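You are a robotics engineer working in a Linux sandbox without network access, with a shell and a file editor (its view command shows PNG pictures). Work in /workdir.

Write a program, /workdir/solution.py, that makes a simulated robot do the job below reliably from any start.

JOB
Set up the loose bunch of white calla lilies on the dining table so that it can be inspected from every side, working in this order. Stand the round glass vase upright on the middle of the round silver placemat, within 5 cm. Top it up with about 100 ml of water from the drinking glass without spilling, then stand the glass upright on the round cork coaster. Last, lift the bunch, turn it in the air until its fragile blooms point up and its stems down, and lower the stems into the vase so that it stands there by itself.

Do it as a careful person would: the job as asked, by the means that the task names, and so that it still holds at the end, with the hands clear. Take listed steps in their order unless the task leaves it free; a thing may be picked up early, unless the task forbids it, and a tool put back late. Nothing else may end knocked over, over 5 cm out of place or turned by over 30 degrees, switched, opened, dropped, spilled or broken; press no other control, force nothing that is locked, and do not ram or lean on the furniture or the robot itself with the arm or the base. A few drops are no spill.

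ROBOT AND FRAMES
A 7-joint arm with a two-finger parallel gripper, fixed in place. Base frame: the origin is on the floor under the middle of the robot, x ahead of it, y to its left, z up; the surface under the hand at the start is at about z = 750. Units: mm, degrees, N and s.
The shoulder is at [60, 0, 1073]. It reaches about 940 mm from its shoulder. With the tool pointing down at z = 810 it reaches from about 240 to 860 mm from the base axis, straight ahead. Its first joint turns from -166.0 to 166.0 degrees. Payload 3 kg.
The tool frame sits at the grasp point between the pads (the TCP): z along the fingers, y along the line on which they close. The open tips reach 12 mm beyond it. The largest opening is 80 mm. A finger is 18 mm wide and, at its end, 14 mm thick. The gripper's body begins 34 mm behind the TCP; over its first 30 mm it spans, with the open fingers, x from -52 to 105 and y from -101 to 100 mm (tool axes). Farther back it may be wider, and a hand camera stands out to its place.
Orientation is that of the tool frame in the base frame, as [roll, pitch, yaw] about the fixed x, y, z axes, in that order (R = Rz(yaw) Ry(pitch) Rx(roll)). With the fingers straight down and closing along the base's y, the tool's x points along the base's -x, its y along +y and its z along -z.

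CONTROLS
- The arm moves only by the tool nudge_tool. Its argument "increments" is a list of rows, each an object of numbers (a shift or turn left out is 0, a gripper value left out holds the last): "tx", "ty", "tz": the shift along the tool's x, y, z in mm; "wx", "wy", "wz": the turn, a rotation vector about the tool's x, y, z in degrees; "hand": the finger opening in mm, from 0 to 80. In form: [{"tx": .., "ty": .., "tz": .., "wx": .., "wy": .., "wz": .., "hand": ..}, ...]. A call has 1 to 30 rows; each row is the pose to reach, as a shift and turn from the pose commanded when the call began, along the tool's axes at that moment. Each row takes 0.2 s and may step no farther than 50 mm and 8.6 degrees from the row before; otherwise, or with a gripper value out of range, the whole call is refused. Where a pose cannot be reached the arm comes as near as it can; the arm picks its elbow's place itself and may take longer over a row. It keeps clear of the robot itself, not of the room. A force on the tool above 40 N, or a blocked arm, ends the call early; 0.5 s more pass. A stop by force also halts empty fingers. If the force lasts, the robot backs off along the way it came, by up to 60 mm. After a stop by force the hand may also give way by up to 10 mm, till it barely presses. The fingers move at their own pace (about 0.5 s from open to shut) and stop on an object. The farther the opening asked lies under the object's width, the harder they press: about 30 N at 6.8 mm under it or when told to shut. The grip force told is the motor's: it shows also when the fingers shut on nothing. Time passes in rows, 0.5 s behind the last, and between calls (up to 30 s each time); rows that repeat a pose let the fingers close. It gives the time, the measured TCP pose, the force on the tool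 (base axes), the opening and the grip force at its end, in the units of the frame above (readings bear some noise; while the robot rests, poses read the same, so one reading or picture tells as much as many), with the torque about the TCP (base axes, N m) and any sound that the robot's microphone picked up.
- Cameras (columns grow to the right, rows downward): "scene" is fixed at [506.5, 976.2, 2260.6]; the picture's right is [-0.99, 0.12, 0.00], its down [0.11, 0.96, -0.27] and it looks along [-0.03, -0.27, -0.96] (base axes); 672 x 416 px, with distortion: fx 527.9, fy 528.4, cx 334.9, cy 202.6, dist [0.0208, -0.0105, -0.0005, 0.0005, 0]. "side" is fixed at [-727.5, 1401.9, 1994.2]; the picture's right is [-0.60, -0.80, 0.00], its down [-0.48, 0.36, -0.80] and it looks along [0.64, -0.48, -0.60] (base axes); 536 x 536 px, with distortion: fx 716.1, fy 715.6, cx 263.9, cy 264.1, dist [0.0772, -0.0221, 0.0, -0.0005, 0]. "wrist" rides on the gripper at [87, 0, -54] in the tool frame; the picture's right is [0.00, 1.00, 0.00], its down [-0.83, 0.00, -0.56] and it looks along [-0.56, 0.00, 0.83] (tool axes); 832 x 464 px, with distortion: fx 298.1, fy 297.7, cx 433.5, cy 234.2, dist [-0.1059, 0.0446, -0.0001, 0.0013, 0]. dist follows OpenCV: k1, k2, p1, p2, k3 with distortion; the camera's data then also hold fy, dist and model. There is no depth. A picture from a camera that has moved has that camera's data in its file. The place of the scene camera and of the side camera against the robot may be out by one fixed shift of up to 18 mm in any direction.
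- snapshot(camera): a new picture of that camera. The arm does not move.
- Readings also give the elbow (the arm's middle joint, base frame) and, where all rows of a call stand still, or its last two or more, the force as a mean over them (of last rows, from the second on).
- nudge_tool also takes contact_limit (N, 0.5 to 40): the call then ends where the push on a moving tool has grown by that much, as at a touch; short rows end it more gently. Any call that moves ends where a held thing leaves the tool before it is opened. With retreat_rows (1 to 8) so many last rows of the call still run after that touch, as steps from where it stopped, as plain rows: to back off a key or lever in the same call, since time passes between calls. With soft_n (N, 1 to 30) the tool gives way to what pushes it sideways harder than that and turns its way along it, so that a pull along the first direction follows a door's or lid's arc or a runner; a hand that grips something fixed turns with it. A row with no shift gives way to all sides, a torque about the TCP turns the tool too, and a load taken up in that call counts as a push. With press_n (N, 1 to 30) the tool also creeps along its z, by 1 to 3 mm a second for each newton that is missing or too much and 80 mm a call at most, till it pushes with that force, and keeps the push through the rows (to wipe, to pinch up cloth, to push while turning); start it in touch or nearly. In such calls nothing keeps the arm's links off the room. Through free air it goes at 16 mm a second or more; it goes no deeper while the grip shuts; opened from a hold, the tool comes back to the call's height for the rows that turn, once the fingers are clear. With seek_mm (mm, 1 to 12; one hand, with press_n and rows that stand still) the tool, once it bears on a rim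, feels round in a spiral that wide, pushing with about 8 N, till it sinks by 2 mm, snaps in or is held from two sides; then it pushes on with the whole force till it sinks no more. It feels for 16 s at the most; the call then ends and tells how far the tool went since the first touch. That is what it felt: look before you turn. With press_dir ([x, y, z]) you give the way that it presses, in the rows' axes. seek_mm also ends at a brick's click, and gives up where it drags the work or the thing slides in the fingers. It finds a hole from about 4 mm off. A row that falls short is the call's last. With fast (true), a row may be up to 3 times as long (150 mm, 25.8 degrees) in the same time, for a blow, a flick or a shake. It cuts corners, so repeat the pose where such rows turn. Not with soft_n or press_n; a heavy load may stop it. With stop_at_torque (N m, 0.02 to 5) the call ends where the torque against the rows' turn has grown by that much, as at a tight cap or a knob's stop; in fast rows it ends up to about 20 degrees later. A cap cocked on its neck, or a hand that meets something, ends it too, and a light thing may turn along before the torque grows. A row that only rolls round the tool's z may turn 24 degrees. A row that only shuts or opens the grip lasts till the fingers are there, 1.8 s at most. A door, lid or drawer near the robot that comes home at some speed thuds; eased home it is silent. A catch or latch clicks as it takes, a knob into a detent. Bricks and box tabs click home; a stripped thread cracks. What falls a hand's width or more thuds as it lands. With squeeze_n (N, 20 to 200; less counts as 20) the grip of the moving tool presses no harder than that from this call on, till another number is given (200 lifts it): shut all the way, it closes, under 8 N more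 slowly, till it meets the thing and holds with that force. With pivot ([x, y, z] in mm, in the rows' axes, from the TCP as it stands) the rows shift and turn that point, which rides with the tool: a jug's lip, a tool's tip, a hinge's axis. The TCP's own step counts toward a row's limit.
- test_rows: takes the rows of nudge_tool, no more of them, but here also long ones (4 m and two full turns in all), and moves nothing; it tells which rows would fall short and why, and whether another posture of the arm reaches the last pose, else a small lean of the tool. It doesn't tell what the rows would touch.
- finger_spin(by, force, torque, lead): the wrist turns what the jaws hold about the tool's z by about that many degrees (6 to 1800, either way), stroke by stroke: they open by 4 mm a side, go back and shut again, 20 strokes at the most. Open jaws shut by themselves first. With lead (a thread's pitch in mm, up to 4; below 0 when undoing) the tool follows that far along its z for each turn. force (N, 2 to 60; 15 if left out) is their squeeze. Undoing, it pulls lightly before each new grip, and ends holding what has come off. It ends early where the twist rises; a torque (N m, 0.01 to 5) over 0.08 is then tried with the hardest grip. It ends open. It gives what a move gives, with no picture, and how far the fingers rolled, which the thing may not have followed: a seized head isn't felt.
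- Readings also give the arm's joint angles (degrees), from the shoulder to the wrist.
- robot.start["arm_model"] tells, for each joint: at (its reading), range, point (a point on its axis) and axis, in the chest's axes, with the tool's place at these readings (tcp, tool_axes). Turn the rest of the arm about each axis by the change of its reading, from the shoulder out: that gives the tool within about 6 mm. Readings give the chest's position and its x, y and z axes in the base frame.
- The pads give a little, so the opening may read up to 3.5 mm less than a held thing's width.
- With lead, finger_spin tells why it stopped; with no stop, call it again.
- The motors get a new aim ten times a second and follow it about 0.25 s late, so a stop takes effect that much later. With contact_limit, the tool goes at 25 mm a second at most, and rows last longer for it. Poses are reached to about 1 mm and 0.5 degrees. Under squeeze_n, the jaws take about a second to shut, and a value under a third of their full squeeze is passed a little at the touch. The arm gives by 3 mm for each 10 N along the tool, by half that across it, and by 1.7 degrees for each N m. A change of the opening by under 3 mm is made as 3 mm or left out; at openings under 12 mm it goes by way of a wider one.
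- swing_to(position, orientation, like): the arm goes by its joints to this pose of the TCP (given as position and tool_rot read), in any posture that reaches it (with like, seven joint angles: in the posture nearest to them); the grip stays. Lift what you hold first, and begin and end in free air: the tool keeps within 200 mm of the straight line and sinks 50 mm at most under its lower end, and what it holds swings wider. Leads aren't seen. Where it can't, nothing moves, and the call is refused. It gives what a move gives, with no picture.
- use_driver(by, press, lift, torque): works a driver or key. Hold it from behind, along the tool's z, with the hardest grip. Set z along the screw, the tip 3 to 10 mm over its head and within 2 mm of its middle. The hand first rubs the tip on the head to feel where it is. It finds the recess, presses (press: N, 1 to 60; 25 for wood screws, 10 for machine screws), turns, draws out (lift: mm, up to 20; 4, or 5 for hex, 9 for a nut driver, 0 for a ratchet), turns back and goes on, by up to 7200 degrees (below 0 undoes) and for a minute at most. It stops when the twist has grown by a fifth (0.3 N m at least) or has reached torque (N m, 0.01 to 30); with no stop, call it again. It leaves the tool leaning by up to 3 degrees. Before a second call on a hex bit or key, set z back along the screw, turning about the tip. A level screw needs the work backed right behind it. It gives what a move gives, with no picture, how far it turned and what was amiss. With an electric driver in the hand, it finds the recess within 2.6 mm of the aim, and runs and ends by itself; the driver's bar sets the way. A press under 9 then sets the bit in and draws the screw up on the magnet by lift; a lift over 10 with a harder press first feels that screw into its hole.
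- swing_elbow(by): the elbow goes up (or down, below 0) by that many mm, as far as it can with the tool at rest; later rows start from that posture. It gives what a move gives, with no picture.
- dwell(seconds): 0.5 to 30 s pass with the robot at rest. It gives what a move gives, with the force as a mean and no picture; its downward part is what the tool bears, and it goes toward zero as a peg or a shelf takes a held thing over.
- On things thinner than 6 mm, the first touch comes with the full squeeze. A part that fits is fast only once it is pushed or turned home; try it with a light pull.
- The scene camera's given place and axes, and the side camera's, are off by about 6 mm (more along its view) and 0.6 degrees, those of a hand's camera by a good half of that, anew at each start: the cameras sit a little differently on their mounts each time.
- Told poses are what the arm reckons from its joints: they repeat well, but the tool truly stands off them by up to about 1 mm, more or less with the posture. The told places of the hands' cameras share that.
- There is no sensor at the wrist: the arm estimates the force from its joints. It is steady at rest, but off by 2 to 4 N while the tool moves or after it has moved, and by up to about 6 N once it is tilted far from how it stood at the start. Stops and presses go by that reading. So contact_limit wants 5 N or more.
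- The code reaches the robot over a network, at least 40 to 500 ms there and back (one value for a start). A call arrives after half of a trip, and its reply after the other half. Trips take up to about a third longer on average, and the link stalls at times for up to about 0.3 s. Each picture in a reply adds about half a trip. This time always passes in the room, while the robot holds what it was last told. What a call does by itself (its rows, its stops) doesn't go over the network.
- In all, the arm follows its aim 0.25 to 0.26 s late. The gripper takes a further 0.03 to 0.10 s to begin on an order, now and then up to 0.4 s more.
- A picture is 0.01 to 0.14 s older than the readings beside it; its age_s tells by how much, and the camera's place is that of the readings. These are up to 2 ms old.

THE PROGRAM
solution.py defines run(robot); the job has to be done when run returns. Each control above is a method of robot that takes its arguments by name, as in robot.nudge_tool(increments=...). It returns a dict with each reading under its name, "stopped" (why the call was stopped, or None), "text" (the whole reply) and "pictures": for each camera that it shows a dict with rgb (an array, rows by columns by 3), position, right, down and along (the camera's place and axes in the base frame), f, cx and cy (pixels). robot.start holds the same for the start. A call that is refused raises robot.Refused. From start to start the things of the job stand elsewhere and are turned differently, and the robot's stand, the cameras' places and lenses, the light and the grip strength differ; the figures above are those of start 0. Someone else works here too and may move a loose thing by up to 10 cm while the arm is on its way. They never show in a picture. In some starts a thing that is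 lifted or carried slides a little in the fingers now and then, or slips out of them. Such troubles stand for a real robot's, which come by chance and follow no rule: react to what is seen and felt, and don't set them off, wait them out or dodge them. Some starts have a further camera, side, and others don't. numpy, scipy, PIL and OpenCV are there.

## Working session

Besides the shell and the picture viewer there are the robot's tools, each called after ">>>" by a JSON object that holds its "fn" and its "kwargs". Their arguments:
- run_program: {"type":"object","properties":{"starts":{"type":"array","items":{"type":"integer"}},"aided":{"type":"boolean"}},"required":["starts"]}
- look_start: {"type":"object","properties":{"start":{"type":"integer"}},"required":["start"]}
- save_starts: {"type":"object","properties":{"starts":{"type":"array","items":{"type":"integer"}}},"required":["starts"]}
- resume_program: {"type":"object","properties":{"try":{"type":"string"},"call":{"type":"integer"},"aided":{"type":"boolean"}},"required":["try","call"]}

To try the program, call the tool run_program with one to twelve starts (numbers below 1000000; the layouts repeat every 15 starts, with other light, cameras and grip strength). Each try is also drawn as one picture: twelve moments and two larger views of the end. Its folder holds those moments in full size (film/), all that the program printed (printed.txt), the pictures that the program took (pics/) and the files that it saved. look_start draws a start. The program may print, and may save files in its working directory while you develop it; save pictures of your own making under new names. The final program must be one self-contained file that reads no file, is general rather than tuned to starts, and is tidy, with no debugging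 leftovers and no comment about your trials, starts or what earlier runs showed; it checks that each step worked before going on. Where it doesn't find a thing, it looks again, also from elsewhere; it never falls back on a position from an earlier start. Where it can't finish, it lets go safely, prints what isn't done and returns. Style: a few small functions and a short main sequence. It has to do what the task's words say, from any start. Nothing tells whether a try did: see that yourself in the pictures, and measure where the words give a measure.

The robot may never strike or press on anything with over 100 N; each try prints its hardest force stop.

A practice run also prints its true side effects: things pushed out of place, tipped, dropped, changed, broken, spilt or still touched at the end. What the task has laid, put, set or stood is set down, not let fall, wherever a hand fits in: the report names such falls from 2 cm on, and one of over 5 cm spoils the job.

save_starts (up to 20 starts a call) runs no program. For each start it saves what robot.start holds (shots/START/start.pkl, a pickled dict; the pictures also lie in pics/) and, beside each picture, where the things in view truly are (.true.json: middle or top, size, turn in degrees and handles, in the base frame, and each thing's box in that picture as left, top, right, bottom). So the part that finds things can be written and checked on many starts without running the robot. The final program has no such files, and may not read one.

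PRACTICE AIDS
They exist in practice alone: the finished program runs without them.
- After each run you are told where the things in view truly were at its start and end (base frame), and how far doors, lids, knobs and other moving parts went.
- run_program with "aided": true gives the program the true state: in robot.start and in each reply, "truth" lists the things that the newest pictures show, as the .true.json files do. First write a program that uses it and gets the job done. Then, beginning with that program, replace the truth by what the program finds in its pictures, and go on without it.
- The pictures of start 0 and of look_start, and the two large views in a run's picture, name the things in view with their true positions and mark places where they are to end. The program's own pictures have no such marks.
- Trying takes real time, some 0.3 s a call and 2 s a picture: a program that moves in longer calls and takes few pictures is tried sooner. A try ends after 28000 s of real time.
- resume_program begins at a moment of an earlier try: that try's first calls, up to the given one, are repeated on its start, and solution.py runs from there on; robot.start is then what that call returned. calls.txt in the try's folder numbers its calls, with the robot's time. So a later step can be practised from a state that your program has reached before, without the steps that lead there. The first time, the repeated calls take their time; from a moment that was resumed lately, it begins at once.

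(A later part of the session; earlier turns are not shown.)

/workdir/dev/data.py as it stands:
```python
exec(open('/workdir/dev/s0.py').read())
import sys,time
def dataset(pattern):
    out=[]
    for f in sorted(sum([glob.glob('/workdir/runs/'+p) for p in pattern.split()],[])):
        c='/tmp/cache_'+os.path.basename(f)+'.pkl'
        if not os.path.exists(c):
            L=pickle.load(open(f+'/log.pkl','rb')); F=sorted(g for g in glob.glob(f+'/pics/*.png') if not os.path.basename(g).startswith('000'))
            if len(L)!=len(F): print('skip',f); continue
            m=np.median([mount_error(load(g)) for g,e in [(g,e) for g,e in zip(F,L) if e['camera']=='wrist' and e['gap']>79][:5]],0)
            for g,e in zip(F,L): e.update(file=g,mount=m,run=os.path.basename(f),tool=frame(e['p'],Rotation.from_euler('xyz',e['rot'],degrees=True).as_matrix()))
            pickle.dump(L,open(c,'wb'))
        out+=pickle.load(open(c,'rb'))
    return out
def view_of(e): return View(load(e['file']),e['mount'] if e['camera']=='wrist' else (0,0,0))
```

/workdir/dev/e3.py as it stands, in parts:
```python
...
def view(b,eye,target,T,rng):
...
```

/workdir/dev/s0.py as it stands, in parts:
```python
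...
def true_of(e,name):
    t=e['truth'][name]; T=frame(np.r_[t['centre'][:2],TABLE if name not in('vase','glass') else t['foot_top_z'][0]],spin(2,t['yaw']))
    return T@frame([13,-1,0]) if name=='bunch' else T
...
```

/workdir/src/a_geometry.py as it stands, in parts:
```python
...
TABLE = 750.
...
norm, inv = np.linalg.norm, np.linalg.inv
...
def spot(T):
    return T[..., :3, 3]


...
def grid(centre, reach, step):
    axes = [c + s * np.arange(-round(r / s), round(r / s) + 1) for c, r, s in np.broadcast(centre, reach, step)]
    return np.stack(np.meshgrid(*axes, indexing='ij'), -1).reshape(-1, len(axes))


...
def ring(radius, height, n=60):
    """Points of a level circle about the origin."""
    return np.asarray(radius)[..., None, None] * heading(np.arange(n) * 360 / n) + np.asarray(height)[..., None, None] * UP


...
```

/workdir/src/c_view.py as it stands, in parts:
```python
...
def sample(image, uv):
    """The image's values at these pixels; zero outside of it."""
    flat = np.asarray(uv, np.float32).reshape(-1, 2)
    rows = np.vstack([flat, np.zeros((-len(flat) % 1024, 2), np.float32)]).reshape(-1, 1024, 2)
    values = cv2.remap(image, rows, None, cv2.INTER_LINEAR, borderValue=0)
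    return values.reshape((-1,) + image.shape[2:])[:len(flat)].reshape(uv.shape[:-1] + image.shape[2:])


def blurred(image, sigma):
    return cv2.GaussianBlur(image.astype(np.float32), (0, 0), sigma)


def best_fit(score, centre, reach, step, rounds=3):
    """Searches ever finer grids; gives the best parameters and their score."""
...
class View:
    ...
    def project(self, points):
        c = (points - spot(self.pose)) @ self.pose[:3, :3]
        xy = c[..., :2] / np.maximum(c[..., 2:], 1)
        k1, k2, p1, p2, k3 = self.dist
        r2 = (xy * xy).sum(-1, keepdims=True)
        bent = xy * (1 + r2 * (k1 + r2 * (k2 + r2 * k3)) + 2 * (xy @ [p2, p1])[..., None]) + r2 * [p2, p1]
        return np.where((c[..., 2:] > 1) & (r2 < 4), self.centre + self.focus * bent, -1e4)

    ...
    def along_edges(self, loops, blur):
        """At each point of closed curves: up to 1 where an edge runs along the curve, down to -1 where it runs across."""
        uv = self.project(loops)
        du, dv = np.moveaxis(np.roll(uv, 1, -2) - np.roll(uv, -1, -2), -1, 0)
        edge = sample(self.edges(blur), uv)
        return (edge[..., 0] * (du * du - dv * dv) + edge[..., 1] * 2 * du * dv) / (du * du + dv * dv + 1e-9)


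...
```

View /workdir/dev/m.png

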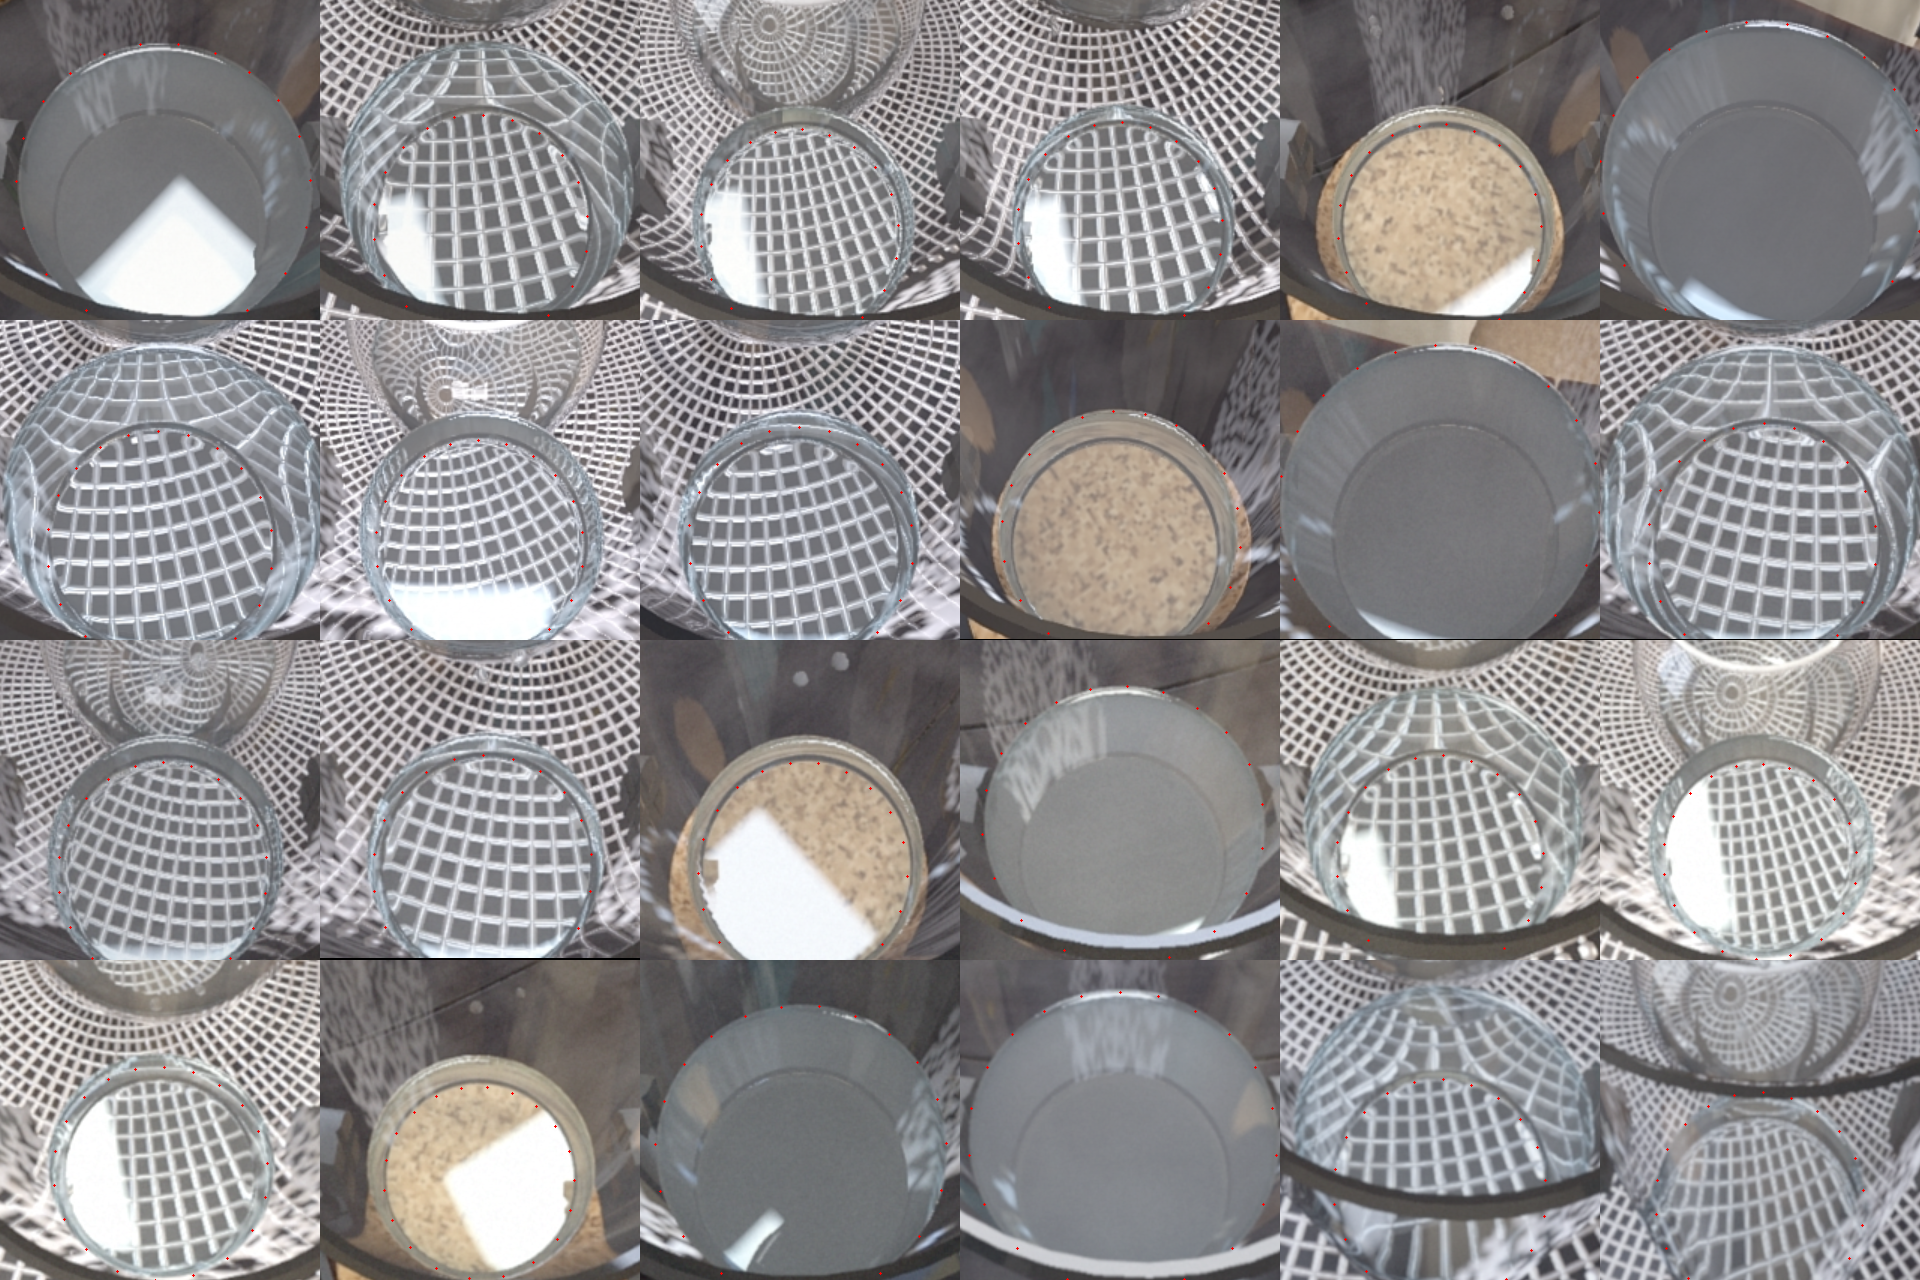

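```bash
cd /workdir; export OMP_NUM_THREADS=1 OPENBLAS_NUM_THREADS=1; cat > dev/v4.py <<'EOF'
exec(open('/workdir/dev/data.py').read())
@cache
def light(view,blur): return blurred(np.log(view.rgb.mean(2)+12),blur)
@cache
def orange(view,blur):
    c=np.log(blurred(view.rgb,blur)+12); return np.clip(np.minimum(c[...,0]-c[...,2],2.2*(c[...,1]-c[...,2])),0,.5)*np.clip(c[...,0]-4.3,0,.6)/.3
def rings(view,image,centres,radii,h,n): return [sample(image,view.project(centres[:,None]+ring(r,h,n))) for r in radii]
def mat(view,c,wide):
    inner,i2,outer=rings(view,light(view,2),c,(110,186-wide,198+wide),2,32); return (np.clip(np.minimum(inner,i2)-outer,-.3,.7)/.7*(outer>0)*(inner>0)*(i2>0)).mean(1)
def coaster(view,c,wide):
    i1,inner,outer=rings(view,orange(view,1),c,(25,47-wide,53+wide),5,20); return (np.minimum(i1,inner)-outer).mean(1)
def vase(view,c,wide):
    a,b,d=rings(view,light(view,.7+wide/4),c,(45-wide/2,51,57+wide/2),106.5,32); return (np.clip(b-np.maximum(a,d),-.2,.35)/.35*(a>0)*(d>0)).mean(1)
def glass(view,c,wide,parts=((35.3,110,.6),(31.5,2,.2),(32,57,.2))):
    return sum(w*view.along_edges(c[:,None]+ring(r,h,24),1+wide/3).mean(1) for r,h,w in parts)
EV={'mat':(mat,16),'coaster':(coaster,10),'vase':(vase,5),'glass':(glass,5)}
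def locate(name,views,centre,reach):
    f,step=EV[name]; C=grid(np.r_[centre[:2],TABLE],[reach,reach,0],step)
    s=np.concatenate([np.mean([f(v,C[k:k+5000],step*.6) for v in views],0) for k in range(0,len(C),5000)]); out=[]
    for _ in range(4):
        c=C[s.argmax()]; s[norm(C-c,axis=1)<40]=-9
        out.append(best_fit(lambda c:np.mean([f(v,c,0) for v in views],0),c,[step,step,0],step/4,3))
    return sorted(out,key=lambda o:-o[1])
if __name__=='__main__':
  D=dataset(sys.argv[1])
  for k in range(len(D)-3):
    if [e['camera'] for e in D[k:k+4]]==['wrist','scene']*2 and D[k]['time']>2:
        E=[D[k],D[k+2]]; V=[view_of(e) for e in E]; e=E[1]; print(e['run'][4:],'%-5s'%e['tag'],end=' '); t=time.time()
        for name in {'':['mat','coaster','vase','glass'],'glass':['coaster','glass'],'bunch':['mat','vase']}[e['tag']]:
            T=spot(true_of(e,name)); o=locate(name,V,T+[30,-20,0],400); good=[x for x in o if norm((x[0]-T)[:2])<12]; bad=[x for x in o if norm((x[0]-T)[:2])>=12]
            print(name[:2],('%s %.2f'%((good[0][0]-T)[:2].round().astype(int),good[0][1])) if good else 'MISSED','/%.2f'%bad[0][1],end=' | ')
        print('%.1fs'%(time.time()-t))
EOF
python3 dev/v4.py "021_* 029_*"
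```

```text
start0       ma [ 0 -1] 0.91 /0.20 | co [ 2 -1] 0.93 /0.11 | va [ 2 -1] 0.94 /0.03 | gl [ 2 -1] 0.56 /0.28 | 1.1s
start0 glass co [ 2 -2] 0.92 /0.11 | gl [2 0] 0.53 /0.34 | 0.6s
start0 bunch ma [-2 -1] 0.73 /0.26 | va [2 0] 0.88 /0.08 | 0.6s
start12       ma [-1 -5] 0.81 /0.18 | co [1 1] 0.89 /0.07 | va [ 0 -1] 0.90 /0.05 | gl [3 0] 0.44 /0.31 | 1.2s
start12 glass co [ 1 -1] 0.93 /0.14 | gl [ 1 -1] 0.54 /0.29 | 0.6s
start12 bunch ma [-2  0] 0.78 /0.22 | va [1 1] 0.77 /0.04 | 0.6s
start14       ma [1 0] 0.96 /0.27 | co [2 2] 0.90 /0.09 | va [1 0] 0.94 /0.04 | gl [1 1] 0.45 /0.28 | 1.1s
start14 glass co [2 1] 0.91 /0.11 | gl [3 1] 0.46 /0.34 | 0.6s
start14 bunch ma [2 3] 0.84 /0.41 | va [2 0] 0.83 /0.06 | 0.5s
start5       ma [-1 -1] 0.85 /0.33 | co [-1  0] 0.99 /0.08 | va [-1 -1] 0.89 /0.05 | gl [-1 -1] 0.52 /0.29 | 1.1s
start5 glass co [-1 -1] 0.99 /0.15 | gl [-1 -2] 0.48 /0.27 | 0.6s
start5 bunch ma [1 0] 0.78 /0.22 | va [-1  0] 0.91 /0.06 | 0.5s
start1       ma [-2 -5] 0.87 /0.48 | co [-1 -1] 0.99 /0.10 | va [ 0 -1] 0.98 /0.07 | gl [-2 -2] 0.55 /0.29 | 1.1s
start1 glass co [-2 -2] 0.99 /0.10 | gl [ 0 -2] 0.51 /0.28 | 0.6s
start1 bunch ma [-1  1] 0.69 /0.38 | va [-1 -2] 0.91 /0.09 | 0.5s
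start10       ma [-1  1] 0.48 /0.22 | co [0 0] 0.49 /0.09 | va [0 1] 0.48 /0.05 | gl [ 1 -3] 0.25 /0.18 | 1.1s
start10 glass co [-1  1] 0.97 /0.12 | gl [0 0] 0.61 /0.30 | 0.6s
start10 bunch ma [ 2 -1] 0.94 /0.19 | va [0 0] 0.72 /0.05 | 0.5s
start12       ma [-9 -5] 0.22 /0.09 | co [-7  0] 0.30 /0.09 | va MISSED /0.03 | gl [2 2] 0.29 /0.29 | 1.0s
start12       ma [-2 -6] 0.71 /0.21 | co [1 1] 0.88 /0.07 | va [0 0] 0.86 /0.08 | gl [4 0] 0.44 /0.31 | 1.1s
start12 glass co [ 0 -1] 0.96 /0.16 | gl [1 0] 0.54 /0.27 | 0.6s
start12 bunch ma [-2  4] 0.75 /0.27 | va [2 2] 0.59 /0.05 | 0.5s
start12 bunch ma [-3 -1] 0.55 /0.16 | va [0 1] 0.78 /0.10 | 0.5s
start13       ma [2 0] 0.36 /0.27 | co MISSED /0.13 | va [1 1] 0.39 /0.07 | gl MISSED /0.23 | 1.1s
start13       ma [-3  0] 0.82 /0.46 | co [1 2] 0.89 /0.10 | va [1 0] 0.92 /0.06 | gl [1 2] 0.47 /0.31 | 1.1s
start13 glass co [0 1] 0.93 /0.16 | gl [2 1] 0.52 /0.26 | 0.6s
start13 bunch ma [-4  0] 0.67 /0.41 | va [ 1 -1] 0.79 /0.09 | 0.5s
start14       ma [2 2] 0.48 /0.15 | co MISSED /0.09 | va MISSED /0.05 | gl MISSED /0.19 | 1.1s
start14       ma [1 1] 0.81 /0.34 | co [2 2] 0.85 /0.09 | va [1 0] 0.96 /0.04 | gl [1 0] 0.48 /0.28 | 1.1s
start14 glass co [1 1] 0.93 /0.14 | gl [2 1] 0.48 /0.28 | 0.6s
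start2 glass co [0 0] 0.88 /0.09 | gl [-1 -1] 0.45 /0.32 | 0.6s
start2 bunch ma [2 2] 0.77 /0.29 | va [2 0] 0.82 /0.05 | 0.5s
```

```bash
cd /workdir; export OMP_NUM_THREADS=1 OPENBLAS_NUM_THREADS=1; cat > dev/v5.py <<'EOF'
exec(open('/workdir/dev/v4.py').read().split("\nif __name__")[0])
D=dataset(sys.argv[1]); last=None
for k,e in enumerate(D):
    if e['camera']!='wrist' or (k+1<len(D) and D[k+1]['camera']=='scene'): continue
    if e['run']!=last: print(); print(e['run'][4:],end=' '); last=e['run']
    names=[]
    if e['tag']=='vase': names=['vase']
    if e['tag']=='glass' and e['gap']>79: names=['glass']
    if e['tag']=='glass' and e['gap']<73 and norm(np.subtract(e['truth']['vase']['centre'],e['p'])[:2])<170: names=['vase']
    if e['tag']=='glass' and e['gap']<73 and norm(np.subtract(e['truth']['coaster']['centre'],e['p'])[:2])<20: names=['coaster']
    for name in names:
        v=view_of(e); T=spot(true_of(e,name)); f=EV[name][0]; g=lambda v,c,w:f(v,c+[0,0,T[2]-750],w); EV['x']=(g,2.5)
        o=locate('x',[v],T+[3,-2,0],110); good=[x for x in o if norm((x[0]-T)[:2])<12]; bad=[x for x in o if norm((x[0]-T)[:2])>=12]
        print(name[:2],('%s%.2f'%((good[0][0]-T)[:2].round().astype(int),good[0][1])) if good else 'MISSED','/%.2f'%bad[0][1],end=' | ')
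EOF
python3 dev/v5.py "021_* 029_*"
```

```text
start0 va [0 0]1.00 /0.20 | va [0 0]0.85 /0.20 | gl [ 0 -1]0.46 /0.29 | gl [0 0]0.53 /0.27 | gl [1 0]0.54 /0.27 | va [0 3]0.72 /0.25 | va [ 1 -1]0.69 /0.32 | va [ 3 -3]0.53 /0.25 | va [ 1 -1]0.80 /0.38 | va [0 3]0.72 /0.20 | co MISSED /0.13 | gl [ 1 -1]0.49 /0.31 | gl [2 0]0.47 /0.27 | gl [-1 -1]0.42 /0.44 | 
start12 va [ 0 -1]0.98 /0.33 | va [2 0]0.71 /0.16 | gl [-1  0]0.59 /0.24 | gl [0 0]0.64 /0.29 | gl [0 0]0.64 /0.19 | va [-1  2]0.71 /0.22 | va [0 0]0.64 /0.26 | va [ 0 -4]0.50 /0.17 | va [-1 -2]0.81 /0.25 | va [-1  2]0.74 /0.31 | co [-5  1]0.14 /0.13 | gl [ 0 -1]0.49 /0.20 | gl [-1 -1]0.40 /0.25 | gl [2 0]0.42 /0.41 | 
start14 va [0 0]1.00 /0.21 | va [1 2]0.77 /0.20 | gl [-1  0]0.40 /0.56 | gl [3 0]0.46 /0.23 | gl [ 3 -1]0.52 /0.33 | va [0 2]0.83 /0.17 | va [2 0]0.64 /0.21 | va [ 3 -2]0.55 /0.31 | va [ 2 -1]0.82 /0.23 | va [1 2]0.86 /0.21 | co [9 1]0.12 /0.14 | gl [2 0]0.57 /0.30 | gl [3 0]0.48 /0.28 | gl [ 2 -1]0.40 /0.39 | 
start5 va [ 0 -1]1.00 /0.17 | va [0 0]0.76 /0.20 | gl [-1 -3]0.55 /0.23 | gl [ 0 -1]0.59 /0.26 | gl [0 0]0.58 /0.22 | va [ 1 -4]0.44 /0.28 | va [ 0 -1]0.55 /0.38 | va [-1  1]0.51 /0.22 | va [ 0 -1]0.82 /0.20 | va [ 0 -4]0.43 /0.14 | co MISSED /0.15 | gl [1 0]0.55 /0.17 | gl [ 0 -1]0.42 /0.26 | gl [-1  0]0.52 /0.36 | 
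start1 va [0 0]0.98 /0.26 | va [1 1]0.73 /0.17 | gl [0 1]0.50 /0.54 | gl [0 0]0.46 /0.24 | gl [ 2 -1]0.47 /0.33 | va [4 3]0.32 /0.34 | va [3 2]0.39 /0.30 | va [ 3 -4]0.47 /0.29 | va [2 2]0.58 /0.26 | va [3 3]0.33 /0.19 | co [3 1]0.19 /0.12 | gl [0 1]0.56 /0.31 | gl [0 0]0.40 /0.27 | gl [-4  0]0.35 /0.46 | 
start10 va [0 1]0.98 /0.31 | va [2 0]0.73 /0.18 | gl [0 0]0.58 /0.26 | gl [0 0]0.60 /0.29 | gl [0 0]0.60 /0.28 | va [ 0 -2]0.66 /0.15 | va [1 1]0.58 /0.25 | va [0 5]0.45 /0.19 | va [0 2]0.87 /0.24 | va [ 1 -1]0.74 /0.25 | co MISSED /0.12 | gl [-1  0]0.56 /0.23 | gl [-1  1]0.53 /0.26 | gl [-1  1]0.55 /0.36 | 
start12 va [ 0 -1]0.99 /0.32 | va [2 0]0.71 /0.15 | gl [-1  0]0.60 /0.24 | gl [0 0]0.65 /0.31 | gl [0 0]0.66 /0.25 | va [-1  1]0.72 /0.16 | va [ 0 -1]0.59 /0.31 | va [ 0 -4]0.54 /0.17 | va [ 0 -2]0.81 /0.31 | va [-1  2]0.69 /0.25 | co [-1  8]0.12 /0.13 | gl [1 0]0.54 /0.23 | gl [ 0 -1]0.45 /0.27 | gl [ 1 -1]0.47 /0.44 | 
start13 va [1 1]0.98 /0.24 | va [1 2]0.69 /0.18 | gl [-2  1]0.43 /0.23 | gl [0 0]0.50 /0.29 | gl [0 0]0.60 /0.30 | va [2 5]0.43 /0.27 | va [0 3]0.47 /0.34 | va [ 0 -3]0.45 /0.19 | va [0 2]0.65 /0.21 | va [2 5]0.40 /0.22 | co MISSED /0.14 | gl [0 1]0.40 /0.37 | gl [0 2]0.39 /0.24 | gl [0 3]0.35 /0.42 | 
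start14 va [1 0]1.00 /0.20 | va [0 2]0.76 /0.15 | gl [ 1 -1]0.49 /0.39 | gl [1 1]0.47 /0.23 | gl [0 1]0.45 /0.23 | 
start2 va [1 0]0.99 /0.22 | va [1 2]0.80 /0.17 | gl [0 0]0.51 /0.35 | gl [0 1]0.56 /0.30 | gl [-1  2]0.56 /0.38 | va [1 4]0.37 /0.25 | va [1 1]0.54 /0.26 | va [ 1 -1]0.50 /0.19 | va [1 3]0.69 /0.25 | va [1 4]0.42 /0.16 | co [2 3]0.17 /0.07 | gl [1 1]0.55 /0.28 | gl [0 2]0.37 /0.33 | gl MISSED /0.49 | 
```

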